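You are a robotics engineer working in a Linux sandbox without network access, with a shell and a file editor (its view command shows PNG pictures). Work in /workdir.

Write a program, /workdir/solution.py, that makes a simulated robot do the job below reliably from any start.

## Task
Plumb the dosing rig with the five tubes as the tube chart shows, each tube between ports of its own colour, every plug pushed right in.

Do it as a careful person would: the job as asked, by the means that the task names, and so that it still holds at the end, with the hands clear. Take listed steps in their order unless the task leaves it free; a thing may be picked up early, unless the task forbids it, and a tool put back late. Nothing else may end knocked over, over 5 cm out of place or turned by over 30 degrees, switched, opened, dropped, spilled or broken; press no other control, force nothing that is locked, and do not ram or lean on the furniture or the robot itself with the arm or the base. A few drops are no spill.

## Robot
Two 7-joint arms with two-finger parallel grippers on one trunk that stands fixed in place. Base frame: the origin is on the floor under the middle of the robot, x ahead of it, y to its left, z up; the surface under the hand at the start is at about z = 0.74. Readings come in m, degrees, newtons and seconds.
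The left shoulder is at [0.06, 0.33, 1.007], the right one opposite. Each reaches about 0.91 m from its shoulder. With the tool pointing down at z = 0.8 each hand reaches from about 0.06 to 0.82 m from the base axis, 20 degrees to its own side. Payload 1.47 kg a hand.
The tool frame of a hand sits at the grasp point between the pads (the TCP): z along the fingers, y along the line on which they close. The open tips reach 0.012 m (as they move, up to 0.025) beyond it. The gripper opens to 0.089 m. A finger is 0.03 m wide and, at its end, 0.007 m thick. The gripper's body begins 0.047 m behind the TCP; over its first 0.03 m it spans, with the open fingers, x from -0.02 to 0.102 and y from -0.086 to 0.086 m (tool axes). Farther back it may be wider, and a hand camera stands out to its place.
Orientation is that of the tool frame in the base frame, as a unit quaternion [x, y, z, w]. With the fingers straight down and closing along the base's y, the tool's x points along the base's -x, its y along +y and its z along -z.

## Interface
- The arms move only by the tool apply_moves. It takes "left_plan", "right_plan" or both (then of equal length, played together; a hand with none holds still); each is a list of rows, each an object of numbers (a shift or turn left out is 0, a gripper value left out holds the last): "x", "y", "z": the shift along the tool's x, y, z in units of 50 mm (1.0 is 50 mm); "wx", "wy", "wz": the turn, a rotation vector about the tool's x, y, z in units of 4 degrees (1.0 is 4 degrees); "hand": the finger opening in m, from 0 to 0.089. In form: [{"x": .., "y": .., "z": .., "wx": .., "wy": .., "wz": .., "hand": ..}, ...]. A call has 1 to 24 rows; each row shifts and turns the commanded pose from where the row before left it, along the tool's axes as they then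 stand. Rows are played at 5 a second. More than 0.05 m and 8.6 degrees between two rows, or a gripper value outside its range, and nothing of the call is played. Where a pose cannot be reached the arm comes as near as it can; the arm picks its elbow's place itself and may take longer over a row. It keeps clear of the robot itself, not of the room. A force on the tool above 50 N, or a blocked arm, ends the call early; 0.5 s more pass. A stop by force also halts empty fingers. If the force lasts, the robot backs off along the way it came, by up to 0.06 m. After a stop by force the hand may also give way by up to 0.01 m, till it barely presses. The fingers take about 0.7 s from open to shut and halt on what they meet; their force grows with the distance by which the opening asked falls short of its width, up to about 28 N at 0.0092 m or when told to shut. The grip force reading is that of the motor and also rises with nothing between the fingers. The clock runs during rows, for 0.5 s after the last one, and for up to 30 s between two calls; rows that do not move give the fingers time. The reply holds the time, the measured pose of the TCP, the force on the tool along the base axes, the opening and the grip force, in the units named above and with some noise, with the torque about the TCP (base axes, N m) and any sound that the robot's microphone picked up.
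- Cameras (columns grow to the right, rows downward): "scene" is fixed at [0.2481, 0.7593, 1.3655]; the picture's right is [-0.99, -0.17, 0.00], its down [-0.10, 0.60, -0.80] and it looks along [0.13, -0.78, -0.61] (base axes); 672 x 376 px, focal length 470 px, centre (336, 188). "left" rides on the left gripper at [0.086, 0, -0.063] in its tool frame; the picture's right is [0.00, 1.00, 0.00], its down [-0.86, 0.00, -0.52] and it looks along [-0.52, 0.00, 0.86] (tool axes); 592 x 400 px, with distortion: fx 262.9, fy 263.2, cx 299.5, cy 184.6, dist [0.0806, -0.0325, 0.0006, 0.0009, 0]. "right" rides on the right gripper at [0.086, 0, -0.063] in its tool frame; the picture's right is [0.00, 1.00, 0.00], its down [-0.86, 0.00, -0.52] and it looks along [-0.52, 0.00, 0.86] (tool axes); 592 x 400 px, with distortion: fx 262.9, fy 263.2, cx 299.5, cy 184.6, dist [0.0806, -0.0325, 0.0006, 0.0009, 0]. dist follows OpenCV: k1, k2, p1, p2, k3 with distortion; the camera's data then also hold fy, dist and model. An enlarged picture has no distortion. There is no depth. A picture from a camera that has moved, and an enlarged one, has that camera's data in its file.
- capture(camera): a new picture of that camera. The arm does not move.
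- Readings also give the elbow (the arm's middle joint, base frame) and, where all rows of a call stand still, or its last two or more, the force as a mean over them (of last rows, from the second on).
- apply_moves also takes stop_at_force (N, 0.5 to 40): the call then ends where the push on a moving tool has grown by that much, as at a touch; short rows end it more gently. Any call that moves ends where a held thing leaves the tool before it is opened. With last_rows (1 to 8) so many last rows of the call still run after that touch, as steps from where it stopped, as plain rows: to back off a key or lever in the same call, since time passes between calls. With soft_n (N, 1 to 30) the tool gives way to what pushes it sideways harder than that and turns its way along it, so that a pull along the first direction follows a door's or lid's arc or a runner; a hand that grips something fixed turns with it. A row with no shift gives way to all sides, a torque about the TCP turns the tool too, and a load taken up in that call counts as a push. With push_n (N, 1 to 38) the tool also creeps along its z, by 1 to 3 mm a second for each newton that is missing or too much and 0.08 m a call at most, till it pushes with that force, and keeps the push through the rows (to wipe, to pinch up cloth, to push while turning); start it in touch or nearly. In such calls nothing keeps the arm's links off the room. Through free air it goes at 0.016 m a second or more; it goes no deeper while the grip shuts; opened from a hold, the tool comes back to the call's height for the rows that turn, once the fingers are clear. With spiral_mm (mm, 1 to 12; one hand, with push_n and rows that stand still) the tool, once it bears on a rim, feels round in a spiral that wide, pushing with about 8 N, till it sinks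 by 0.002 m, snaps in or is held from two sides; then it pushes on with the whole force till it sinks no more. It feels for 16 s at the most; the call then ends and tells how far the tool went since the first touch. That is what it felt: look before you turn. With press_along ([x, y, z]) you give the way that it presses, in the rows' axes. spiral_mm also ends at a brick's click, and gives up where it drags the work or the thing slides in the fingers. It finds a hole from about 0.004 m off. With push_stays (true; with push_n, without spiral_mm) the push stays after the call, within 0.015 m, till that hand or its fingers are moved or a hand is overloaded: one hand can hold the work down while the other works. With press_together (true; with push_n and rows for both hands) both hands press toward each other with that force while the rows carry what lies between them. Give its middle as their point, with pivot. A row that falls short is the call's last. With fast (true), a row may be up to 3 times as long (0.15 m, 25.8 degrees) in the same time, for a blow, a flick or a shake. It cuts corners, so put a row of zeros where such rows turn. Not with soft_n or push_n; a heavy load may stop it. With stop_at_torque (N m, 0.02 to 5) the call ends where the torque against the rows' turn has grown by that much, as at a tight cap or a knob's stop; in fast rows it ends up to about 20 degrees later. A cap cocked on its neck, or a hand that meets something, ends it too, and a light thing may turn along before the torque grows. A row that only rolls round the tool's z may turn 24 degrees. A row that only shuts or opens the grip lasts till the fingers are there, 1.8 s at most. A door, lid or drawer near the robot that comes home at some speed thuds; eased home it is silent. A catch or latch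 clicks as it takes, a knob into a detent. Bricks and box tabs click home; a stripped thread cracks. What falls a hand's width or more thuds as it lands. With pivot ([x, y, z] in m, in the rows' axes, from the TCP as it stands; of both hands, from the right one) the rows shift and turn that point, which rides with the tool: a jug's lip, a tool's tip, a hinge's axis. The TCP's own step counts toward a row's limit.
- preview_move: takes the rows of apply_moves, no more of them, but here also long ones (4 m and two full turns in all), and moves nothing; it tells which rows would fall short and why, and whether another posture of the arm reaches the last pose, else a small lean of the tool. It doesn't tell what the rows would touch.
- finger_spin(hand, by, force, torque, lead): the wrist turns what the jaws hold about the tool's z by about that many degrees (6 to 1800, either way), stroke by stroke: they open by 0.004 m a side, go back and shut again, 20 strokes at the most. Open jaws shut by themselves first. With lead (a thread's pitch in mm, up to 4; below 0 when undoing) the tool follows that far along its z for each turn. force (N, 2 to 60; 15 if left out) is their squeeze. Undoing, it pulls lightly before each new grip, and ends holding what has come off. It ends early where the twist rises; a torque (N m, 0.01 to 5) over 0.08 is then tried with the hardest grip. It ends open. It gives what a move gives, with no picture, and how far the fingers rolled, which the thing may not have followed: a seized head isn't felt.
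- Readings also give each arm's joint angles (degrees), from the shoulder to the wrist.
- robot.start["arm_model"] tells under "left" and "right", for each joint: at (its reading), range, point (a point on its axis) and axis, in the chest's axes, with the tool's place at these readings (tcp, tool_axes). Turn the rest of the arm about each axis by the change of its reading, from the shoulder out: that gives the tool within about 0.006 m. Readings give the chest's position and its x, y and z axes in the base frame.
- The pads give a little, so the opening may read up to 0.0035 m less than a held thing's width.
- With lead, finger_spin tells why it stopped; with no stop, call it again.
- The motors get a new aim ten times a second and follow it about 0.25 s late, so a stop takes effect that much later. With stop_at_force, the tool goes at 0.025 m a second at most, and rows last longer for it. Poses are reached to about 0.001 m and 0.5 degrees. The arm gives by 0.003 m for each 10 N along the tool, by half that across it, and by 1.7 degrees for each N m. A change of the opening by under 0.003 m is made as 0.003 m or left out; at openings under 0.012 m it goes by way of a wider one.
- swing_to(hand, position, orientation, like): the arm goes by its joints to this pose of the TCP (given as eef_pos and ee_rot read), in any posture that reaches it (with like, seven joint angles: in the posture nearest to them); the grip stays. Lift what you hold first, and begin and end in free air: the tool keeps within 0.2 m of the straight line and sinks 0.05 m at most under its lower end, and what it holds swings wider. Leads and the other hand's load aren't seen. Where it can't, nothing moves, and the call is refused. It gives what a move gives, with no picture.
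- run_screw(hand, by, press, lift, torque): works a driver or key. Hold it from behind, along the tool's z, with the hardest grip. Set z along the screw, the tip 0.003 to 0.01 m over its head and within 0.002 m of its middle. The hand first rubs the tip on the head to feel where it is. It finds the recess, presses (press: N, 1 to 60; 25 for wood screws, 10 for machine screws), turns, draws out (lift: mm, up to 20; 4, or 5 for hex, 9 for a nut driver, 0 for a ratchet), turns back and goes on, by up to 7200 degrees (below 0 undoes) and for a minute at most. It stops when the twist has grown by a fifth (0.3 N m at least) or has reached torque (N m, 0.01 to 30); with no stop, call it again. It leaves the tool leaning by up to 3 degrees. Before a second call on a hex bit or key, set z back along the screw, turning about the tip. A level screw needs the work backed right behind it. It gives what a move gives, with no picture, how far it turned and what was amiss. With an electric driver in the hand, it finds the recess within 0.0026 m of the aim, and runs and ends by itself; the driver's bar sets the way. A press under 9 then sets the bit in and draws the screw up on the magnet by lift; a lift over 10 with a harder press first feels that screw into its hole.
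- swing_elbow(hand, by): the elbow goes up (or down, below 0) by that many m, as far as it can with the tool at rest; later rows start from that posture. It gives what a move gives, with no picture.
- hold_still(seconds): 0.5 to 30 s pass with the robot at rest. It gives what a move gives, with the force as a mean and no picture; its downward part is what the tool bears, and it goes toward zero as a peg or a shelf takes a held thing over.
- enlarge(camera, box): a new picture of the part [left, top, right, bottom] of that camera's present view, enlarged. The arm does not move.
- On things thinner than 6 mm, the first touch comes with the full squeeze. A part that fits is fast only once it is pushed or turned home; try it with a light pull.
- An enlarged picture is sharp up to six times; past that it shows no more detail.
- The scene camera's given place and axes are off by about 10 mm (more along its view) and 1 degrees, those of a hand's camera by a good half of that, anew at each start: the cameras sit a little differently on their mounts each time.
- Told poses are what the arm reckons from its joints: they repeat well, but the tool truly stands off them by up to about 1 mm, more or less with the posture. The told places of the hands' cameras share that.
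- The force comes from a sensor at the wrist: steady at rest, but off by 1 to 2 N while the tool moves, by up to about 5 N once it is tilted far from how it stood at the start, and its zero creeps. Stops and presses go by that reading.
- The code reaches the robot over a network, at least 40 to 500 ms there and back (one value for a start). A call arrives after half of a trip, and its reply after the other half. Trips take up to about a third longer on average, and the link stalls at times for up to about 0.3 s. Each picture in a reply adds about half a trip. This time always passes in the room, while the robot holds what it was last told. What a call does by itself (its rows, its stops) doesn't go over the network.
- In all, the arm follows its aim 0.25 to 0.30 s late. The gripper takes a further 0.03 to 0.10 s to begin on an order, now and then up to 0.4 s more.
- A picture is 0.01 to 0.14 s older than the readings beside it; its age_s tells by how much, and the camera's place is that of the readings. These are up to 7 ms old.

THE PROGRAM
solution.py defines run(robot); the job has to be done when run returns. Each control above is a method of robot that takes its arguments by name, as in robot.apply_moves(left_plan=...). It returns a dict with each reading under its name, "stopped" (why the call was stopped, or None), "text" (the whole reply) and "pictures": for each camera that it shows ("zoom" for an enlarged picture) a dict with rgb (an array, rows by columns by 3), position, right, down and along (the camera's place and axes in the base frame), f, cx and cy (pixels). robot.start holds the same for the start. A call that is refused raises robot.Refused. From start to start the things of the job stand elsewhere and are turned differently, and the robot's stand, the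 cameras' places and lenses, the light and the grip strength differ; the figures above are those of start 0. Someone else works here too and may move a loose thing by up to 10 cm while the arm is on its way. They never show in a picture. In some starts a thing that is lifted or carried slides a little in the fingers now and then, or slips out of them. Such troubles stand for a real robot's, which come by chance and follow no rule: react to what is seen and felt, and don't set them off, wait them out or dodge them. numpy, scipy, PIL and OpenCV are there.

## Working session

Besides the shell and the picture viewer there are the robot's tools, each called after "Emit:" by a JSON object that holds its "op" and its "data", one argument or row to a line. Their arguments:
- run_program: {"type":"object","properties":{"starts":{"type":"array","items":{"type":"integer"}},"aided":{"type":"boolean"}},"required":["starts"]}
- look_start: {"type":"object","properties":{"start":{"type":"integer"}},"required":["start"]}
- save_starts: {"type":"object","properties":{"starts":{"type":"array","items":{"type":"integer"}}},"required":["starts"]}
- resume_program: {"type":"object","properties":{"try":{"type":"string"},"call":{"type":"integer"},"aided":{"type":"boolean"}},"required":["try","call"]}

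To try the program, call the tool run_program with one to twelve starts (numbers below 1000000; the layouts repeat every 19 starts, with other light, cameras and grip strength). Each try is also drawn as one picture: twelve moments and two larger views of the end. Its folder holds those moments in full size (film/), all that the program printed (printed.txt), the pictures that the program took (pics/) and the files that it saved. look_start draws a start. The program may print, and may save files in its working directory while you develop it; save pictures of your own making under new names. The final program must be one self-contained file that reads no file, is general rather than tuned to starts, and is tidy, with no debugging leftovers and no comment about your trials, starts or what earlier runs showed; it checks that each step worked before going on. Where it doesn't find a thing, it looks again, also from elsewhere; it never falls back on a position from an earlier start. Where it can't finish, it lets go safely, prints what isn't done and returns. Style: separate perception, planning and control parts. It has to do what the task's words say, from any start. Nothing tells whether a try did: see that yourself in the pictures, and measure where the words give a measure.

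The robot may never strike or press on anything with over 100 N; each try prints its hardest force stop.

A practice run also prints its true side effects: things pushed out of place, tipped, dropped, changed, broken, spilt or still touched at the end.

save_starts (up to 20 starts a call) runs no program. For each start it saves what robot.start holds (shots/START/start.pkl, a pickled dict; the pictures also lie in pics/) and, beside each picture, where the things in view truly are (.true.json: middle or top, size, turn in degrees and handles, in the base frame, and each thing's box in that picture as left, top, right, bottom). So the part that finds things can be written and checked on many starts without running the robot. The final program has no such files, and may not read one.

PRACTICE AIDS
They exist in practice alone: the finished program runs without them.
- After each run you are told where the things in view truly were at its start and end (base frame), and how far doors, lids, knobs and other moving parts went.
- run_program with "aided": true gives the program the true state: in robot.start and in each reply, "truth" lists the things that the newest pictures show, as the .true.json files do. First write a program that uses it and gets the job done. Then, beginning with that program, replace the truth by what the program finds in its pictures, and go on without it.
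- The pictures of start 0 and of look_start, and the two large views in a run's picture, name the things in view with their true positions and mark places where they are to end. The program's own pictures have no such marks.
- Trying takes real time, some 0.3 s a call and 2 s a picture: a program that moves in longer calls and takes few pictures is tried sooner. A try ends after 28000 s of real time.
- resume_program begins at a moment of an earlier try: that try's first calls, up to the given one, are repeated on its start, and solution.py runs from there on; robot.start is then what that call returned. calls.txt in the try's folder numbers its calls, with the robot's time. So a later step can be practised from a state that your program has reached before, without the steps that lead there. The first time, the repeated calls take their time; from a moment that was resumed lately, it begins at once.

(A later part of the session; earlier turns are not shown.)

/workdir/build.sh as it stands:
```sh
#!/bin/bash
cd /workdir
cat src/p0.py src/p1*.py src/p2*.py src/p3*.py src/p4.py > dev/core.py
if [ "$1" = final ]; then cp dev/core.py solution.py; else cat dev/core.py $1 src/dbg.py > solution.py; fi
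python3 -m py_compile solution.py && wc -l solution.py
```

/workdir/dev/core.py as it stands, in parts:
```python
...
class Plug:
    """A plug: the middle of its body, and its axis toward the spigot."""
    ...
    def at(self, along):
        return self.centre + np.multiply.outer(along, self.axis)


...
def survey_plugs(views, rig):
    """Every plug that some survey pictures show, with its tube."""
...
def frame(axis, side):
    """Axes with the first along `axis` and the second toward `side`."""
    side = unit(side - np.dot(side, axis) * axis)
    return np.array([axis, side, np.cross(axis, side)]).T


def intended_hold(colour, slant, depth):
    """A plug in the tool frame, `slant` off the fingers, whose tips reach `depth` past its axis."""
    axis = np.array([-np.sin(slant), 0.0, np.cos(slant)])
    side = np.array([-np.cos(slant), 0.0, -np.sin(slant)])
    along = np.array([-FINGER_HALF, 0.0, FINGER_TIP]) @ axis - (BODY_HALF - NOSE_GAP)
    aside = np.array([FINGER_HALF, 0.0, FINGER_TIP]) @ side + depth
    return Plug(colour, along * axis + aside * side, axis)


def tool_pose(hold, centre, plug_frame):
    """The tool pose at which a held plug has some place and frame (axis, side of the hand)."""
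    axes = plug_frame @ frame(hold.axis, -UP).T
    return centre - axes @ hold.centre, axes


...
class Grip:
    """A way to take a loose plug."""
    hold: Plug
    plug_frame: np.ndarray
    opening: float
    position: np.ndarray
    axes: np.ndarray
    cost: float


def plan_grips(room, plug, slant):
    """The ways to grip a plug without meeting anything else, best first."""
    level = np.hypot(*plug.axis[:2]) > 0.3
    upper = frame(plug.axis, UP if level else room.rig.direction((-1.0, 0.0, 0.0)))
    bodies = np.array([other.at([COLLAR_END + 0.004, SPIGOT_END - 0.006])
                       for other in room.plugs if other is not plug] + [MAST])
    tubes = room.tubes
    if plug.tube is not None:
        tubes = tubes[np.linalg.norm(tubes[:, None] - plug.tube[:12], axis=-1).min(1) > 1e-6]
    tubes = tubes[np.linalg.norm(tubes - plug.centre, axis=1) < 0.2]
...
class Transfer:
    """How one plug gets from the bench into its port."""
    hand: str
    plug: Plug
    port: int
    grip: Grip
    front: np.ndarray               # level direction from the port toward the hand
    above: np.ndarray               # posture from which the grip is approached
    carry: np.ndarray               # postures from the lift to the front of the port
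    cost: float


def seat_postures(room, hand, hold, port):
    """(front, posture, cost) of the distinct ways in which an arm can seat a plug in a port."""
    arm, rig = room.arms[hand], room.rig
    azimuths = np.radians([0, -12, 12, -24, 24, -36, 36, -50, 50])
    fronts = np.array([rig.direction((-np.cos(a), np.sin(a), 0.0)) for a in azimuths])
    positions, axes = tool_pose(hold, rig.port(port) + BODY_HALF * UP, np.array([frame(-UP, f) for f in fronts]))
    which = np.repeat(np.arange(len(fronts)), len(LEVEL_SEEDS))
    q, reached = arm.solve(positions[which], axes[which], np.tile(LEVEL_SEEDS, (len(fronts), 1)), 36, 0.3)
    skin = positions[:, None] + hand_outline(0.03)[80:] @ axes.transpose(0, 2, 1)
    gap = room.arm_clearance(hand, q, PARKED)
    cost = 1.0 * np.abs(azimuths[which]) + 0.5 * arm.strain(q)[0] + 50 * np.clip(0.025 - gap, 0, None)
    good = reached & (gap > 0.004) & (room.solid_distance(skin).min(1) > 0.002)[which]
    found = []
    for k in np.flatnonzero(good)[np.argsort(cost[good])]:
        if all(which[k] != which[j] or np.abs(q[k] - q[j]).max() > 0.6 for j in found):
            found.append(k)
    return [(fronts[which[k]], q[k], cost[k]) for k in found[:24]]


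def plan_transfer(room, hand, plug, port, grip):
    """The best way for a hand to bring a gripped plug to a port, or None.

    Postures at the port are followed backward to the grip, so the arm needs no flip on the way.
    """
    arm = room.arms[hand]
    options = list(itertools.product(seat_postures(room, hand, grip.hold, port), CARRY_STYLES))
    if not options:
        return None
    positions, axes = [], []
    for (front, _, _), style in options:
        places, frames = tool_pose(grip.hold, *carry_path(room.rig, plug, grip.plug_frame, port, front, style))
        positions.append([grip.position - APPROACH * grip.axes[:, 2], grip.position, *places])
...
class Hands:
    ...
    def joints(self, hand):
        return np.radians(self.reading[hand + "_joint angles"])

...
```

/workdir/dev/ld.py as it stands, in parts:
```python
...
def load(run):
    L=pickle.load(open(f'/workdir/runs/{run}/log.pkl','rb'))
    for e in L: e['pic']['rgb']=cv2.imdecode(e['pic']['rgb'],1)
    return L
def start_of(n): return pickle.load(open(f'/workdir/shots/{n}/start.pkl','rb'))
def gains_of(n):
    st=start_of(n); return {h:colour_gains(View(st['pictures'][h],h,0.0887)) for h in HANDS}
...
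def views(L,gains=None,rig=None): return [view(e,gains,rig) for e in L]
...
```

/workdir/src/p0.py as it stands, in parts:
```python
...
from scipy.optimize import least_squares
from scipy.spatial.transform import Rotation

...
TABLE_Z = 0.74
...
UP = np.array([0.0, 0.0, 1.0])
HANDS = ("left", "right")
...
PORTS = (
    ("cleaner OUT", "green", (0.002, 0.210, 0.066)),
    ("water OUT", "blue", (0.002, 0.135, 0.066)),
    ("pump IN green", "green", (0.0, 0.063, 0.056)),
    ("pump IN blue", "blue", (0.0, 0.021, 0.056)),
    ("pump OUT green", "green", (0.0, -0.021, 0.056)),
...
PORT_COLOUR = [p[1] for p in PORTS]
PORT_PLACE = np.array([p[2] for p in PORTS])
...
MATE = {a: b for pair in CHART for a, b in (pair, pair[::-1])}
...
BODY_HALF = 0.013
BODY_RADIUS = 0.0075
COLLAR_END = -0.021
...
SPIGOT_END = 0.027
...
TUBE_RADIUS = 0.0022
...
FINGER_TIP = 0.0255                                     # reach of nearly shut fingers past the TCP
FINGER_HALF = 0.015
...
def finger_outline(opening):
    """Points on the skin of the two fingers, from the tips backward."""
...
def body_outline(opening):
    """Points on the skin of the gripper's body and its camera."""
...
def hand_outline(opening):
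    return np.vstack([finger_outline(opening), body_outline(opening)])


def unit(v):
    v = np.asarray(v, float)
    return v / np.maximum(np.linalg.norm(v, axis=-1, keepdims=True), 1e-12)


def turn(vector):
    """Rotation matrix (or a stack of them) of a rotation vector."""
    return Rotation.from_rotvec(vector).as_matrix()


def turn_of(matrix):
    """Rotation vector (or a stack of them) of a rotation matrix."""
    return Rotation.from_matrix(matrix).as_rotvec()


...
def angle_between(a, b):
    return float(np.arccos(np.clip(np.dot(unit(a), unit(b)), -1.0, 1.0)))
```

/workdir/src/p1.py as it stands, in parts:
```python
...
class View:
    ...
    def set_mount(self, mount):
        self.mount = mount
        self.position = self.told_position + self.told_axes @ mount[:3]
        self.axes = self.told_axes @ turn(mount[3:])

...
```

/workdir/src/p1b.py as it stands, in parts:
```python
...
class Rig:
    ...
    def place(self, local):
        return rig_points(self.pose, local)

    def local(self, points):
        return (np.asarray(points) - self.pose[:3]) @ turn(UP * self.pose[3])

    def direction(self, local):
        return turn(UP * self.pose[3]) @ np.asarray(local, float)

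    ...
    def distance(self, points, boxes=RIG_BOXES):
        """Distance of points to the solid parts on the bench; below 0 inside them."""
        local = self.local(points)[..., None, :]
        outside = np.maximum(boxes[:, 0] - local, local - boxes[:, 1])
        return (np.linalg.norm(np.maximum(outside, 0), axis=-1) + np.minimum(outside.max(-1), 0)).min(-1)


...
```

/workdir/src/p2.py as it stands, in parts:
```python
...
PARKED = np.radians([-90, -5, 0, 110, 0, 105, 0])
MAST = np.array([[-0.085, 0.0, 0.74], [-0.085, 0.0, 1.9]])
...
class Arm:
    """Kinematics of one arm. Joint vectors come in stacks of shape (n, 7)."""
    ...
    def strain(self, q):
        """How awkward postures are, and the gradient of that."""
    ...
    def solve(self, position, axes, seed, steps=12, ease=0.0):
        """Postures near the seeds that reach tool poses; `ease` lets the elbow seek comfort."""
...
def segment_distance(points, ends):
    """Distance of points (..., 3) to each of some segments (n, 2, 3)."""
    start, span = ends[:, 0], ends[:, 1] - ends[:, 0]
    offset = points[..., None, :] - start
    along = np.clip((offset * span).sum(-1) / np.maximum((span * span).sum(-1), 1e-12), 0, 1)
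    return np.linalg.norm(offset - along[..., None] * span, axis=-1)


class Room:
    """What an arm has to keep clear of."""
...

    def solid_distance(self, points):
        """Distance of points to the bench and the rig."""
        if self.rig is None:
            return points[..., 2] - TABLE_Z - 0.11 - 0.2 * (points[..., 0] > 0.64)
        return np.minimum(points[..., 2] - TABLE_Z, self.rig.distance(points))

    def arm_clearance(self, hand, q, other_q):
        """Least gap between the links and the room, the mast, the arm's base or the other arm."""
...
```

View /workdir/dev/v.png

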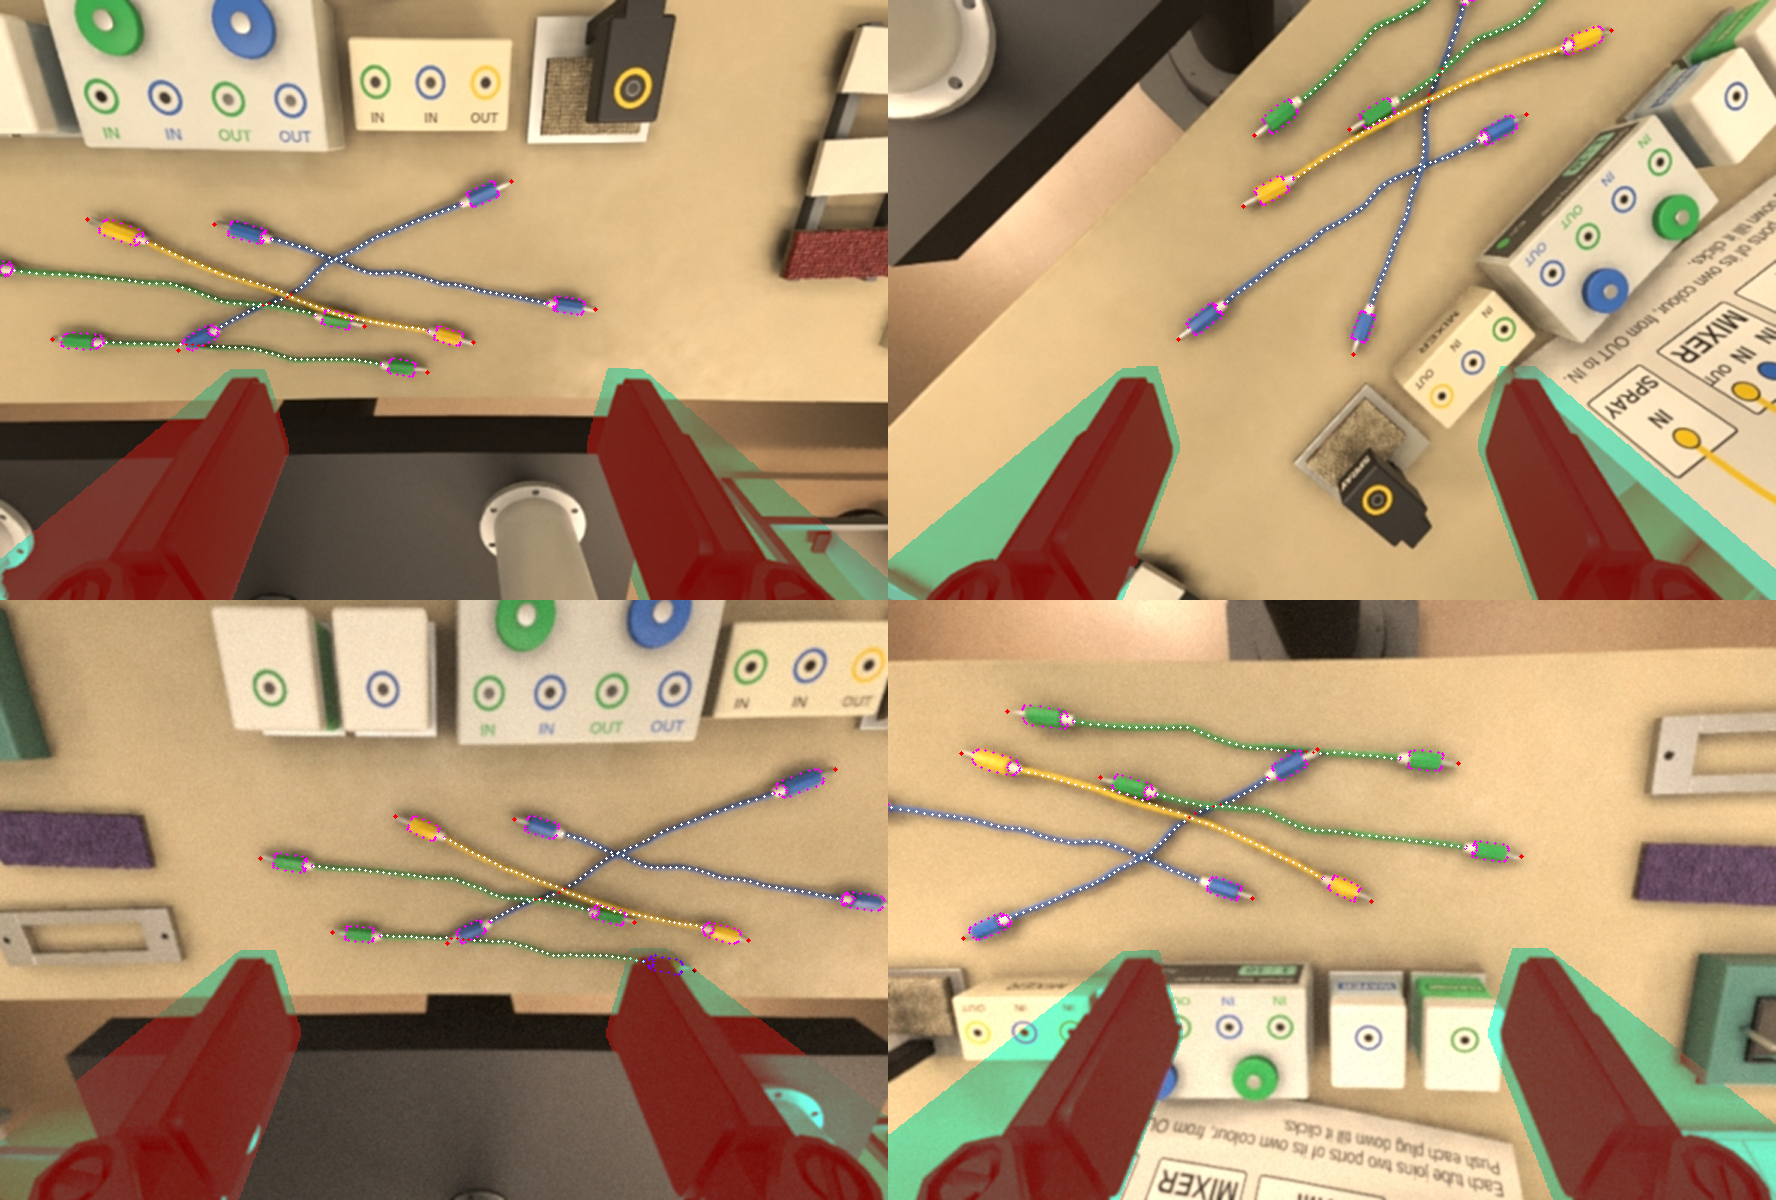

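```bash
cd /workdir/dev; cp v.png v1.png; python3 t18.py 5 7 10 9 18 14 | cut -c1-130
```

```text
5 [1.05 1.   0.93] [1.04 1.   0.96] [0.6281 0.0458 0.74   0.0001] 2.4 2.1 10
   gree [-0.239 -0.089  0.008] [ 0.05 -1.    0.08] m0.67 along 3.2 [-0.7 -0.2 -1.7] None 3 0.38 46 0
   gree [-0.153 -0.05   0.008] [-0.09 -0.99  0.06] m0.64 along 3.8 [-0.6 -0.  -1.2] None 2 0.47 46 0
   gree [-0.13   0.257  0.007] [0.1  1.   0.01] m0.62 along 1.9 [-0.5  0.1 -0.3] None 1 0.47 46 0
   gree [-0.253  0.219  0.008] [-0.01  1.    0.06] m0.62 along 1.2 [-0.6  0.1 -1.1] None 0 0.38 46 0
   blue [-0.107  0.089  0.008] [-0.08  1.    0.03] m0.64 along 2.6 [ 0.3  0.1 -1. ] None 6 0.50 46 0
   blue [-0.193 -0.188  0.008] [-0.02 -1.    0.05] m0.63 along 3.1 [-0.6 -0.1 -1.2] None 7 0.46 46 0
   blue [-0.093 -0.219  0.008] [ 0.05 -1.    0.03] m0.62 along 3.7 [ 0.2 -0.  -0.8] None 4 0.50 46 0
   blue [-0.185  0.12   0.009] [0.01 1.   0.04] m0.61 along 2.8 [-0.6  0.1 -1.9] None 5 0.46 46 0
   yell [-0.068 -0.152  0.008] [ 0.05 -1.    0.04] m0.61 along 3.6 [-0.3 -0.1 -0.9] None 9 0.57 46 0
   yell [-0.09   0.155  0.008] [-0.06  1.    0.07] m0.58 along 1.7 [-0.1  0.1 -1.3] None 8 0.57 46 0
7 [0.97 1.   1.07] [0.93 1.   1.1 ] [ 0.5789 -0.0046  0.74   -0.0017] 2.3 1.7 10
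   gree [-0.233 -0.002  0.008] [-0.03 -1.    0.04] m0.65 along 3.9 [-1.8  0.  -1. ] None 3 0.29 46 0
   gree [-0.206  0.113  0.008] [-0.12  0.99  0.04] m0.63 along 2.6 [-1.8 -0.2 -0.8] None 2 0.51 46 0
   gree [-0.163 -0.193  0.008] [ 0.11 -0.99  0.06] m0.61 along 2.9 [-0.5 -0.1 -1.1] None 1 0.51 46 0
   gree [-0.226  0.304  0.011] [ 0.03  1.   -0.04] m0.47 along 4.7 [-2.6 -0.1 -3.9] None 0 0.29 46 0
   blue [-0.262  0.064  0.009] [0.01 0.99 0.15] m0.69 along 1.2 [-2.2  0.4 -2.5] None 6 0.35 46 0
   blue [-0.135  0.043  0.008] [-0.05  1.    0.08] m0.64 along 2.3 [-0.8  0.1 -1.4] None 7 0.56 46 0
   blue [-0.255 -0.245  0.009] [ 0.05 -1.    0.06] m0.62 along 3.8 [-1.5 -0.2 -2.7] None 4 0.35 46 0
   blue [-0.124 -0.265  0.008] [ 0.04 -1.    0.05] m0.59 along 3.6 [-0.3 -0.1 -1.1] None 5 0.56 46 0
   yell [-0.081 -0.022  0.01 ] [-0.11 -0.98  0.13] m0.61 along 2.4 [-0.7 -0.3 -2.9] None 9 0.52 46 0
   yell [-0.05   0.285  0.008] [0.1 1.  0. ] m0.46 along 2.2 [-2.1  0.2 -0.8] None 8 0.52 46 0
10 [0.98 1.   1.04] [0.97 1.   1.05] [0.5772 0.0947 0.74   0.0011] 3.1 2.0 10
   gree [-0.176 -0.09   0.008] [-0.03 -1.    0.04] m0.66 along 2.1 [ 1.2 -0.1 -0.7] None 3 0.57 46 0
   gree [-0.241 -0.132  0.008] [ 0.03 -1.   -0.02] m0.65 along 3.0 [ 0.7  0.  -0.6] None 2 0.42 46 0
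   gree [-0.264  0.175  0.007] [-0.06  1.    0.01] m0.64 along 2.8 [ 0.9  0.1 -0.3] None 1 0.42 46 0
   gree [-0.171  0.218  0.007] [0.02 1.   0.01] m0.60 along 2.5 [ 0.9 -0.  -0.4] None 0 0.57 46 0
   blue [-0.143  0.081  0.008] [-0.14  0.99  0.02] m0.67 along 3.4 [ 1.1  0.2 -0.6] None 6 0.50 47 0
   blue [-0.196  0.026  0.008] [0.02 1.   0.04] m0.67 along 3.2 [ 0.6  0.  -1.2] None 7 0.37 46 0
   blue [-0.109 -0.226  0.007] [ 0.11 -0.99  0.01] m0.66 along 2.0 [ 1.2  0.1 -0.3] None 4 0.50 47 0
   blue [-0.211 -0.281  0.012] [ 0.01 -0.97  0.26] m0.56 along 1.1 [-0.8 -1.5 -5.6] None 5 0.37 46 0
   yell [-0.062  0.243  0.008] [0.15 0.99 0.02] m0.65 along 3.1 [ 1.2 -0.2 -0.8] None 9 0.60 46 0
   yell [-0.107 -0.062  0.008] [-0.17 -0.98  0.06] m0.64 along 1.7 [ 1.  -0.3 -1.2] None 8 0.60 46 0
9 [1.09 1.   0.89] [1.03 1.   0.92] [ 0.6291  0.0947  0.74   -0.004 ] 2.1 1.6 10
   gree [-0.168 -0.214  0.008] [ 0.33 -0.94  0.05] m0.73 along 2.8 [-0.6 -0.3 -0.9] None 2 0.64 46 0
   gree [-0.152 -0.127  0.007] [ 0.12 -0.99  0.01] m0.72 along 3.0 [-0.8 -0.1 -0.5] None 3 0.58 46 4
   gree [-0.237  0.084  0.008] [-0.08  1.    0.01] m0.69 along 3.1 [-2.1 -0.1 -0.7] None 0 0.64 46 0
   gree [-0.198  0.177  0.008] [-0.14  0.99  0.06] m0.63 along 2.3 [-2.2 -0.2 -1.2] None 1 0.58 46 4
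   blue [-0.127  0.014  0.008] [0.01 1.   0.03] m0.73 along 3.0 [-0.9  0.  -0.7] None 7 0.53 46 0
   blue [-0.182 -0.322  0.008] [ 0.38 -0.92  0.07] m0.73 along 3.4 [ 0.1 -0.1 -1.4] None 6 0.46 46 2
   blue [-0.176 -0.027  0.012] [0.37 0.92 0.11] m0.72 along 2.2 [-0.9  0.4  0.1] None 5 0.46 46 2
   blue [-0.133 -0.294  0.008] [-0.02 -1.    0.09] m0.70 along 2.7 [ 0.6 -0.1 -1.5] None 4 0.53 46 0
   yell [-0.086 -0.106  0.008] [-0.08 -0.99  0.06] m0.70 along 3.0 [-0.7 -0.  -1.4] None 9 0.62 46 0
   yell [-0.069  0.202  0.008] [0.06 1.   0.04] m0.58 along 3.1 [-1.6  0.1 -1.2] None 8 0.62 46 0
18 [0.98 1.   1.03] [1.06 1.   0.95] [ 0.5284 -0.0053  0.74   -0.0028] 2.3 2.2 10
   gree [-0.178 -0.167  0.008] [-0.34 -0.94  0.04] m0.60 along 2.9 [ 1.1 -0.4 -0.9] None 2 0.35 46 3
   gree [-0.078 -0.202  0.008] [ 0.41 -0.91 -0.01] m0.60 along 3.1 [-0.2 -0.1  0.4] None 3 0.47 46 6
   gree [-0.133  0.136  0.008] [-0.03  1.    0.04] m0.56 along 3.0 [-0.5  0.  -0.6] None 0 0.35 46 3
   gree [-0.202  0.081  0.008] [-0.34  0.94  0.03] m0.56 along 3.3 [-0.6 -0.2 -1.3] None 1 0.47 46 6
   blue [-0.195 -0.05   0.009] [-0.04  1.    0.05] m0.64 along 3.1 [-0.6  0.1 -1.8] None 7 0.39 46 0
   blue [-0.146 -0.032  0.012] [-0.52  0.86  0.02] m0.62 along 3.0 [-0.3 -0.2 -0.1] None 6 0.53 46 2
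   blue [-0.066 -0.323  0.008] [-0.03 -1.    0.02] m0.61 along 2.1 [ 1.2 -0.1 -0.6] None 5 0.53 46 2
   blue [-0.188 -0.358  0.008] [ 0.03 -1.    0.01] m0.58 along 2.9 [ 1.2  0.  -0.8] None 4 0.39 46 0
   yell [-0.057  0.218  0.008] [0.03 1.   0.04] m0.65 along 2.5 [-0.6  0.1 -0.9] None 9 0.50 46 0
   yell [-0.055 -0.091  0.008] [-0.03 -1.    0.05] m0.61 along 2.6 [ 0.6 -0.1 -1.3] None 8 0.50 46 0
14 [1. 1. 1.] [1.   1.   1.01] [ 0.5272 -0.0045  0.74    0.0058] 2.5 3.8 10
   gree [-0.258 -0.099  0.008] [-0.08 -1.    0.04] m0.73 along 2.6 [ 0.4 -0.1 -1.4] None 2 0.47 46 4
   gree [-0.169 -0.049  0.008] [-0.12 -0.99  0.09] m0.66 along 2.4 [ 0.6 -0.2 -1.6] None 3 0.54 46 0
   gree [-0.231  0.208  0.008] [0.1  0.99 0.04] m0.65 along 3.4 [ 1.8 -0.2 -0.8] None 0 0.47 46 4
   gree [-0.132  0.257  0.008] [ 0.12  0.99 -0.02] m0.64 along 3.8 [ 2.7 -0.3 -0.5] None 1 0.54 46 0
   blue [-0.2    0.074  0.008] [0.55 0.84 0.03] m0.69 along 4.8 [ 0.8 -0.5 -0.8] None 6 0.52 45 0
   blue [-0.192  0.152  0.008] [ 0.24  0.97 -0.  ] m0.66 along 4.1 [ 0.9 -0.2  0.2] None 7 0.55 45 0
   blue [-0.261 -0.216  0.012] [ 0.14 -0.99  0.05] m0.61 along 1.6 [-2.5 -0.6 -4.6] None 4 0.52 45 0
   blue [-0.323 -0.115 -0.016] [-0.55 -0.77 -0.33] m0.39 along 2.3 [-1.2  3.5 -6.2] None 5 0.55 45 0
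   yell [-0.076 -0.065  0.008] [ 0.02 -1.    0.04] m0.67 along 3.2 [ 1.  -0.  -1.1] None 9 0.58 46 0
   yell [-0.088  0.243  0.01 ] [-0.04  0.98  0.22] m0.59 along 2.2 [ 2.8  0.9 -3.4] None 8 0.58 46 0
```

```bash
cd /workdir; cat > src/p2b.py <<'EOF'


# ---------------------------------------------------------------------------- grips

NOSE_GAP = 0.003                # how far the body's front face stands out past the fingers
HOVER = 0.028                   # a carry ends with the spigot's tip this far above the port
APPROACH = 0.055                # length of the straight approach to a grip
LIFT = 0.025
BENCH_DEPTH = 0.0062            # fingers that touch the bench reach this far past a lying plug's axis


def frame(axis, side):
    """Axes with the first along `axis` and the second toward `side`."""
    side = unit(side - np.dot(side, axis) * axis)
    return np.array([axis, side, np.cross(axis, side)]).T


def intended_hold(colour, slant, depth):
    """A plug in the tool frame, `slant` off the fingers, whose tips reach `depth` past its axis."""
    axis = np.array([-np.sin(slant), 0.0, np.cos(slant)])
    side = np.array([-np.cos(slant), 0.0, -np.sin(slant)])
    along = np.array([-FINGER_HALF, 0.0, FINGER_TIP]) @ axis - (BODY_HALF - NOSE_GAP)
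    aside = np.array([FINGER_HALF, 0.0, FINGER_TIP]) @ side + depth
    return Plug(colour, along * axis + aside * side, axis)


def tool_pose(hold, centre, plug_frame):
    """The tool pose at which a held plug has some place and frame (axis, side of the hand)."""
    axes = plug_frame @ frame(hold.axis, -UP).T
    return centre - axes @ hold.centre, axes


def slant_for(port):
    """Over a low port the hand must lean more, for the wrist to clear the bench."""
    return np.radians(80 if PORT_PLACE[port, 2] < 0.05 else 84)


@dataclass
class Grip:
    """A way to take a loose plug."""
    hold: Plug
    plug_frame: np.ndarray
    opening: float
    on_bench: bool                  # the fingers go down until they touch the bench
    cost: float

    def pose(self, plug):
        return tool_pose(self.hold, plug.centre, frame(plug.axis, self.plug_frame[:, 1]))


def plan_grips(room, plug, slant):
    """The ways to grip a plug without meeting anything else, best first."""
    upper = frame(plug.axis, UP if np.hypot(*plug.axis[:2]) > 0.2 else room.rig.direction((-1.0, 0.0, 0.0)))
    bodies = room.bodies(but=[plug])
    tubes = room.tubes
    if plug.tube is not None:
        tubes = tubes[np.linalg.norm(tubes[:, None] - plug.tube[:10], axis=-1).min(1) > 1e-6]
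    tubes = tubes[np.linalg.norm(tubes - plug.centre, axis=1) < 0.2]
    grips = []
    for roll, lean in itertools.product(np.radians([0, -15, 15, -30, 30, -50, 50, -75, 75]), (slant, np.radians(70))):
        options = []
        for depth, opening in itertools.product((0.007 + 0.03 * np.cos(lean), BENCH_DEPTH), (0.034, 0.024)):
            grip = Grip(intended_hold(plug.colour, lean, depth), turn(plug.axis * roll) @ upper, opening, False, 0.0)
            position, axes = grip.pose(plug)
            skin = position + hand_outline(opening) @ axes.T
            shut = position + finger_outline(0.015) @ axes.T
            height = min(skin[:, 2].min(), shut[:, 2].min()) - TABLE_Z
            grip.on_bench = height < 0.003
            may_touch = roll == 0 and lean == slant and depth == BENCH_DEPTH
            if room.rig.distance(skin).min() < 0.002 or height < (-0.002 if may_touch else 0.0015):
                continue
            if depth == BENCH_DEPTH and lean != slant:
                continue
            swept = np.vstack([skin, shut] + [skin - back * axes[:, 2] for back in (0.02, 0.04)])
            grip.cost = 0.3 * abs(roll) + 0.3 * (depth == BENCH_DEPTH) + 0.5 * (opening < 0.03) + 1.0 * (lean != slant)
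            grip.cost += 300 * max(0.0, 0.008 - room.solid_distance(position + body_outline(opening) @ axes.T).min())
            grip.cost += min(8.0, 800 * max(0.0, 0.004 + BODY_RADIUS - segment_distance(swept, bodies).min()))
            if len(tubes):
                gaps = np.linalg.norm(swept[:, None] - tubes, axis=-1).min(0) - TUBE_RADIUS
                weights = np.where(np.linalg.norm(tubes - plug.centre, axis=1) < 0.04, 900, 250)
                grip.cost += (weights * np.clip(0.005 - gaps, 0, None)).max()
            options.append(grip)
        grips += sorted(options, key=lambda grip: grip.cost)[:1]
    return sorted(grips, key=lambda grip: grip.cost)


# ---------------------------------------------------------------------------- carries

HANG = 0.32                     # height of a level plug at which the tube's other plug hangs free
SPAN = 0.19                     # distance from a port at which the other plug comes to rest

# Shapes of a carry: bulge to the front, the stretch of the way on which the hand rolls round
# the plug, the stretch on which it tips the plug upright, and a cost. A tube follows the roll
# of an upright plug, so rolling early keeps its other end from swinging toward the rig.
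CARRY_STYLES = ((0.10, (0.0, 0.6), (0.5, 1.0), 0.0), (0.05, (0.2, 0.8), (0.6, 1.0), 0.1),
                (0.05, (0.0, 0.9), (0.2, 1.0), 0.5), (0.05, (0.4, 1.0), (0.5, 1.0), 0.8),
                (0.12, (0.0, 1.0), (0.0, 1.0), 1.0))
LEVEL_SEEDS = np.radians([(j1, 25, j3, 125, side * j5, j6, side * j7)
                          for j1, j3 in ((60, 0), (-10, 0), (30, 50), (30, -50)) for side in (1, -1)
                          for j5, j6, j7 in ((-110, 65, 150), (-110, 65, -150), (40, -50, 30), (40, -50, -30))])


def curve(guides, count):
    """Points along the cubic Bezier curve of four guide points."""
    s = np.linspace(0, 1, count)[:, None]
    return np.c_[(1 - s) ** 3, 3 * s * (1 - s) ** 2, 3 * s ** 2 * (1 - s), s ** 3] @ np.array(guides)


def toward_mate(port):
    return np.sign(PORT_PLACE[MATE[port], 1] - PORT_PLACE[port, 1])


def plan_landing(room, plug, port):
    """Where a tube's free end should touch down and come to rest when `plug` goes to a port."""
    rig = room.rig
    others = [other for other in room.plugs if other not in (plug, plug.partner)]
    tubes = np.vstack([MAST] + [other.tube for other in others if other.tube is not None])
    options = []
    for x in (-0.095, -0.11, -0.125, -0.14):
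        sideways = np.sqrt(SPAN ** 2 - (x - PORT_PLACE[port, 0]) ** 2)
        rest, down = (rig.place((x + ahead, np.clip(PORT_PLACE[port, 1] + toward_mate(port) * y, -0.39, 0.30), 0.0))
                      for ahead, y in ((0.0, sideways), (-0.015, sideways + 0.05)))
        track = np.linspace(rest, down, 5)
        cost = (60 * max(0.0, 0.035 - segment_distance(track, room.bodies(but=[plug, plug.partner])).min())
                + 50 * max(0.0, 0.02 - np.linalg.norm(tubes - rest, axis=1).min()) + 8 * abs(x + 0.11))
        options.append((cost, down, rest))
    return min(options, key=lambda option: option[0])


def peel_path(rig, plug, plug_frame, port, down):
    """Places and frames of a plug that is lifted, so that its tube peels off the bench without
    dragging, and is brought to where its other end hangs over a touchdown place."""
    start = plug.centre + LIFT * UP
    back = ((plug.partner.centre if plug.partner else plug.at(-0.3)) - plug.centre) * [1, 1, 0]
    top = rig.local(plug.centre + 0.7 * back)
    top = rig.place((np.clip(top[0], -0.17, -0.11), top[1], HANG))
    axis = rig.direction((0.0, -toward_mate(port), 0.0))
    places = np.vstack([curve([start, start + 0.15 * UP, top - 0.4 * back - 0.03 * UP, top], 5)[:-1],
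                        np.linspace(top, down + 0.02 * axis + HANG * UP, 6)])
    share = np.clip(np.linspace(-0.3, 1, len(places)), 0, 1)[:, None]
    return places, turn(share * turn_of(frame(axis, UP) @ plug_frame.T)) @ plug_frame


def carry_path(rig, start, plug_frame, port, front, style, count=11):
    """Places and frames of a plug from some place to upright over a port."""
    bulge, rolls, tips, _ = style
    end = rig.port(port) + (SPIGOT_END + HOVER) * UP
    leave = rig.local(start)
    if leave[2] > HANG - 0.05:
        leave += (0.0, 0.5 * (PORT_PLACE[port, 1] - leave[1]), -0.06)
    else:
        leave = (min(leave[0], -0.10), leave[1], leave[2] + 0.06)
    places = curve([start, rig.place(leave), end + bulge * front + 0.03 * UP, end], count)
    roll, tip = (np.interp(np.linspace(0, 1, count), stretch, (0, 1))[:, None] for stretch in (rolls, tips))
    axis = plug_frame[:, 0]
    tipping = unit(np.cross(axis, -UP)) * angle_between(axis, -UP)
    rolling = turn_of((turn(tipping) @ plug_frame).T @ frame(-UP, front))
    return places, turn(tip * tipping) @ plug_frame @ turn(roll * rolling)


@dataclass
class Transfer:
    """How one plug gets from the bench into its port."""
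    hand: str
    plug: Plug
    port: int
    grip: Grip
    front: np.ndarray               # level direction from the port toward the hand
    above: np.ndarray               # posture from which the grip is approached
    carry: np.ndarray               # postures from the lift to above the port
    arch: np.ndarray                # where the tube is expected to run afterwards
    cost: float


def seat_postures(room, hand, hold, port):
    """(front, posture, cost) of the distinct ways in which an arm can seat a plug in a port."""
    arm, rig = room.arms[hand], room.rig
    azimuths = np.radians([0, -12, 12, -24, 24, -36, 36, -50, 50])
    fronts = np.array([rig.direction((-np.cos(a), np.sin(a), 0.0)) for a in azimuths])
    positions, axes = tool_pose(hold, rig.port(port) + BODY_HALF * UP, np.array([frame(-UP, f) for f in fronts]))
    which = np.repeat(np.arange(len(fronts)), len(LEVEL_SEEDS))
    q, reached = arm.solve(positions[which], axes[which], np.tile(LEVEL_SEEDS, (len(fronts), 1)), 36, 0.3)
    skin = positions[:, None] + hand_outline(0.026)[80:] @ axes.transpose(0, 2, 1)
    gap = room.arm_clearance(hand, q, PARKED)
    cost = 1.0 * np.abs(azimuths[which]) + 0.5 * arm.strain(q)[0] + 50 * np.clip(0.025 - gap, 0, None)
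    good = reached & (gap > 0.004) & (room.solid_distance(skin).min(1) > 0.002)[which]
    found = []
    for k in np.flatnonzero(good)[np.argsort(cost[good])]:
        if all(which[k] != which[j] or np.abs(q[k] - q[j]).max() > 0.6 for j in found):
            found.append(k)
    return [(fronts[which[k]], q[k], cost[k]) for k in found[:24]]


def follow_backward(room, hand, positions, axes, q):
    """Postures along paths of tool poses (path, step) that end near `q`, and the paths' costs."""
    arm = room.arms[hand]
    postures, cost = np.zeros(positions.shape[:2] + (7,)), np.zeros(len(q))
    alive = np.arange(len(q))
    for step in reversed(range(positions.shape[1])):
        if len(alive):
            found, reached = arm.solve(positions[alive, step], axes[alive, step], q, 7, 0.15)
            gap = room.arm_clearance(hand, found, PARKED)
            good = reached & (gap > 0.004) & (np.abs(found - q).max(1) < 0.8)
            postures[alive, step] = found
            cost[alive] += (0.4 if step == 1 else 0.05) * (arm.strain(found)[0] + 100 * np.clip(0.025 - gap, 0, None))
            cost[alive[~good]] = np.inf
            alive, q = alive[good], found[good]
    return postures, cost


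def plan_transfer(room, hand, plug, port, grip):
    """The best way for a hand to bring a gripped plug to a port, or None.

    Postures at the port are followed backward to the grip, so the arm needs no flip on the way.
    """
    rig = room.rig
    options = list(itertools.product(seat_postures(room, hand, grip.hold, port), CARRY_STYLES))
    if not options:
        return None
    tail = rig.port(port) + (BODY_HALF - COLLAR_END) * UP
    first_end = plug.partner is None or plug.partner.port is None
    if first_end:
        _, down, rest = plan_landing(room, plug, port)
        lead = peel_path(rig, plug, grip.plug_frame, port, down)
        arch = curve([tail, tail + 0.1 * UP, 0.7 * rest + 0.3 * tail + 0.06 * UP, rest], 40)
    else:
        lead = (plug.centre + LIFT * UP)[None], grip.plug_frame[None]
        arch = curve([tail, tail + 0.14 * UP, plug.partner.at(-0.16), plug.partner.at(COLLAR_END)], 40)
    position, tool = grip.pose(plug)
    positions, axes = [], []
    for (front, _, _), style in options:
        places, frames = carry_path(rig, lead[0][-1], lead[1][-1], port, front, style)
        places, frames = tool_pose(grip.hold, np.vstack([lead[0][:-1], places]), np.vstack([lead[1][:-1], frames]))
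        positions.append([position - APPROACH * tool[:, 2], position, *places])
        axes.append([tool, tool, *frames])
    positions, axes = np.array(positions), np.array(axes)
    postures, cost = follow_backward(room, hand, positions, axes, np.array([seat[1] for seat, _ in options]))
    cost += [seat[2] + style[3] * (1.0 if first_end else 0.2) + grip.cost for seat, style in options]

    bodies = room.bodies(but=[plug, plug.partner] if first_end else [plug])
    raised = np.vstack([MAST] + [other.tube[other.tube[:, 2] > TABLE_Z + 0.03] for other in room.plugs
                                 if other.tube is not None and other not in (plug, plug.partner)])
    best = None
    for k in np.argsort(cost)[:16]:
        if best is not None and cost[k] > best.cost or not np.isfinite(cost[k]):
            break
        skin = positions[k, 2:, None] + hand_outline(0.015)[::2] @ axes[k, 2:].transpose(0, 2, 1)
        if room.solid_distance(skin).min() > 0.006:
            total = (cost[k] + min(4.0, 300 * max(0.0, 0.008 + BODY_RADIUS - segment_distance(skin, bodies).min()))
                     + 80 * max(0.0, 0.015 - cdist(skin[-8:].reshape(-1, 3), raised).min())
                     + 80 * max(0.0, 0.025 - cdist(skin[-1] - 0.04 * UP, arch[14:]).min()))
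            if best is None or total < best.cost:
                best = Transfer(hand, plug, port, grip, options[k][0][0], postures[k, 0], postures[k, 2:], arch,
                                float(total))
    return best


def thin_out(arm, postures):
    """As few of a path's postures as keep the tool close to it when going by the joints."""
    tcp, tool = arm.frames(postures)[:2]
    kept = [0]
    while kept[-1] < len(postures) - 1:
        first = kept[-1]
        for last in range(min(first + 5, len(postures) - 1), first, -1):
            between = arm.frames(np.linspace(postures[first], postures[last], 25))
            off = (np.linalg.norm(between[0][:, None] - tcp[first:last], axis=-1)
                   + 0.06 * np.linalg.norm(between[1][:, None] - tool[first:last], axis=(-2, -1)))
            if (off.min(0) < np.where(tcp[first:last, 2] > TABLE_Z + 0.22, 0.035, 0.018)).all():
                break
        kept.append(last)
    return postures[kept[1:]]


# ---------------------------------------------------------------------------- what to do next

def tangle_cost(plug):
    """How much a tube is weighed down by others; those near the gripped end are lifted the most."""
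    if plug.covered is None:
        return 4.0
    places = np.flatnonzero(plug.covered)
    return 0.0 if not len(places) else 2.0 + 2.5 * (1 - places[0] / len(plug.covered))


def open_moves(room):
    """(cost, plug, port) of the moves that would bring the job on. Half-done tubes come first."""
    filled = {plug.port for plug in room.plugs}
    moves = []
    for plug in room.plugs:
        if plug.port is not None:
            continue
        if plug.partner and plug.partner.port is not None:
            if MATE[plug.partner.port] not in filled:
                moves.append((-20.0, plug, MATE[plug.partner.port]))
            continue
        waiting = any(other.colour == plug.colour and other.port is not None and other.partner is None
                      and MATE[other.port] not in filled for other in room.plugs)
        for port in range(len(PORTS)):
            if PORT_COLOUR[port] == plug.colour and not {port, MATE[port]} & filled and (plug.partner or not waiting):
                turning = angle_between(plug.axis * [1, 1, 0], room.rig.direction((0.0, -toward_mate(port), 0.0)))
                moves.append((tangle_cost(plug) + 0.8 * turning + plan_landing(room, plug, port)[0], plug, port))
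    return moves


def choose_transfer(room, mishaps):
    """The most promising next transfer, or None. `mishaps` are transfers that went wrong before."""
    def wariness(plug, port, grip, hand=None):
        return sum(1.0 + 1.5 * (angle_between(old.grip.plug_frame[:, 1], grip.plug_frame[:, 1]) < 0.15)
                   + 0.7 * (old.port == port) + 0.7 * (old.hand == hand) for old in mishaps
                   if old.plug.colour == plug.colour and np.linalg.norm(old.plug.centre - plug.centre) < 0.012)

    grips, leads = {}, []
    for cost, plug, port in open_moves(room):
        key = plug, slant_for(port)
        if key not in grips:
            grips[key] = plan_grips(room, *key)
        leads += [(cost + wariness(plug, port, grip, hand), hand, plug, port, grip)
                  for grip, hand in itertools.product(grips[key][:8], HANDS)]
    best_cost, best = np.inf, None
    for tried, (cost, hand, plug, port, grip) in enumerate(sorted(leads, key=lambda lead: lead[0] + lead[4].cost)):
        if best is not None and (cost + grip.cost + 0.8 > best_cost or tried >= 24):
            break
        transfer = plan_transfer(room, hand, plug, port, grip)
        if transfer is not None and cost + transfer.cost < best_cost:
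            best_cost, best = cost + transfer.cost, transfer
    return best
EOF
python3 - <<'EOF'
s=open('/workdir/src/p2.py').read()
s=s.replace('''    def solid_distance(self, points):''','''    def show(self, plugs):
        self.plugs = plugs
        self.tubes = np.vstack([np.zeros((0, 3))] + [plug.tube for k, plug in enumerate(plugs)
                                                     if plug.tube is not None and plug.partner not in plugs[:k]])

    def bodies(self, but):
        """The plugs, but for some, as segments."""
        return np.array([MAST] + [plug.at([COLLAR_END + 0.004, SPIGOT_END - 0.006])
                                  for plug in self.plugs if plug not in but])

    def solid_distance(self, points):''')
open('/workdir/src/p2.py','w').write(s)
s=open('/workdir/src/p0.py').read()
s=s.replace('from scipy.spatial.transform','from scipy.spatial.distance import cdist\nfrom scipy.spatial.transform')
open('/workdir/src/p0.py','w').write(s)
EOF
./build.sh final
cat > dev/t19.py <<'EOF'
from ld import *
for n in map(int,sys.argv[1:]):
    r='018_start%d'%n; L=load(r); G=gains_of(n); V=views(L,G)
    rig,M=pickle.load(open(f'c{n}.pkl','rb'))
    for v,m in zip(V,M): v.set_mount(m)
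    st=start_of(n); room=Room({h:Arm(st,h) for h in HANDS}); room.rig=rig
    room.show(survey_plugs(V[-4:],rig)); print(n,rig.pose)
    while True:
        t=time.time(); T=choose_transfer(room,[])
        if T is None: break
        print('  ',T.hand,T.plug.colour,rig.local(T.plug.centre).round(2),T.port,'cost %.1f grip %.1f tangle %.1f'%(T.cost,T.grip.cost,tangle_cost(T.plug)),T.grip.on_bench,T.grip.opening,'az %d'%np.degrees(np.arcsin(T.front[1])),len(thin_out(room.arms[T.hand],T.carry)),'%.1fs'%(time.time()-t),np.degrees(T.carry[-1]).round())
        a,b=T.plug,T.plug.partner
        for p,k in ((a,T.port),(b,MATE[T.port])): p.port=k; p.centre=rig.port(k)+BODY_HALF*UP; p.axis=-UP
        a.tube=curve([a.at(COLLAR_END),a.at(-0.16),b.at(-0.16),b.at(COLLAR_END)],46); b.tube=a.tube[::-1]
        room.show(room.plugs)
    print('  left',sum(p.port is None for p in room.plugs))
EOF
cd dev; python3 t19.py 1 14 3
```

```text
1376 solution.py
1 [ 0.5277 -0.0554  0.74   -0.0019]
   left blue [-0.18 -0.29  0.01] 7 cost 1.3 grip 0.3 tangle 0.0 True 0.034 az -11 7 3.4s [ 67.  60.   2.  73. -91.  77. 131.]
   right green [-0.14  0.24  0.01] 0 cost 1.4 grip 0.3 tangle 0.0 True 0.034 az 12 6 2.7s [ 64.  48.   4.  92. -96.  81. 140.]
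   right yellow [-0.21 -0.17  0.01] 9 cost 2.1 grip 0.3 tangle 0.0 True 0.034 az -49 10 1.5s [  -8.   21.  -27.  139.   97.   91. -157.]
   right blue [-0.07 -0.2   0.01] 3 cost 1.0 grip 0.3 tangle 2.8 True 0.034 az 0 8 1.6s [  -5.   39.   56.  141. -139.   96.  148.]
   left green [-0.25 -0.13  0.01] 6 cost 1.5 grip 0.3 tangle 2.9 True 0.034 az -11 6 1.0s [ 64.  53.   3.  85. -94.  77. 137.]
  left 0
14 [ 0.5272 -0.0045  0.74    0.0058]
   left blue [-0.19  0.15  0.01] 1 cost 1.3 grip 0.3 tangle 0.0 True 0.034 az 0 8 6.6s [ -28.   31.   64.  155. -148.   90.  151.]
   left green [-0.17 -0.05  0.01] 6 cost 1.5 grip 0.3 tangle 0.0 True 0.034 az -12 6 3.8s [ 60.  46.   5.  97. -97.  76. 142.]
   left blue [-0.26 -0.22  0.01] 7 cost 1.5 grip 0.3 tangle 0.0 False 0.034 az -12 6 1.6s [ 63.  52.   4.  87. -94.  77. 138.]
   right green [-0.23  0.21  0.01] 0 cost 1.5 grip 0.3 tangle 2.7 True 0.034 az 11 6 1.0s [ 67.  56.   3.  79. -94.  81. 134.]
   right yellow [-0.08 -0.06  0.01] 9 cost 6.9 grip 4.2 tangle 0.0 True 0.024 az 23 10 0.7s [ -51.   31.   74.  159. -138.   96.  151.]
  left 0
3 [0.6282 0.046  0.74   0.0012]
   left green [-0.18 -0.02  0.01] 6 cost 1.3 grip 0.3 tangle 0.0 True 0.034 az -12 7 5.3s [  49.   47.    3.   94. -106.   68.  142.]
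   left blue [-0.23 -0.21  0.01] 3 cost 1.4 grip 0.3 tangle 0.0 True 0.034 az -50 9 3.6s [ 49.  55.   2.  82. -80.  93. 137.]
   right green [-0.25  0.22  0.01] 0 cost 1.5 grip 0.3 tangle 0.0 True 0.034 az 0 6 2.3s [  60.   65.    0.   61. -104.   62.  128.]
   right blue [-0.1  -0.36  0.01] 7 cost 1.6 grip 0.3 tangle 0.0 True 0.034 az 0 8 1.4s [  -9.   34.   40.  132. -151.   71.  152.]
   left yellow [-0.08 -0.04  0.01] 9 cost 2.1 grip 0.8 tangle 0.0 True 0.024 az 0 7 1.1s [  58.   62.    0.   65. -105.   62.  129.]
  left 0
```

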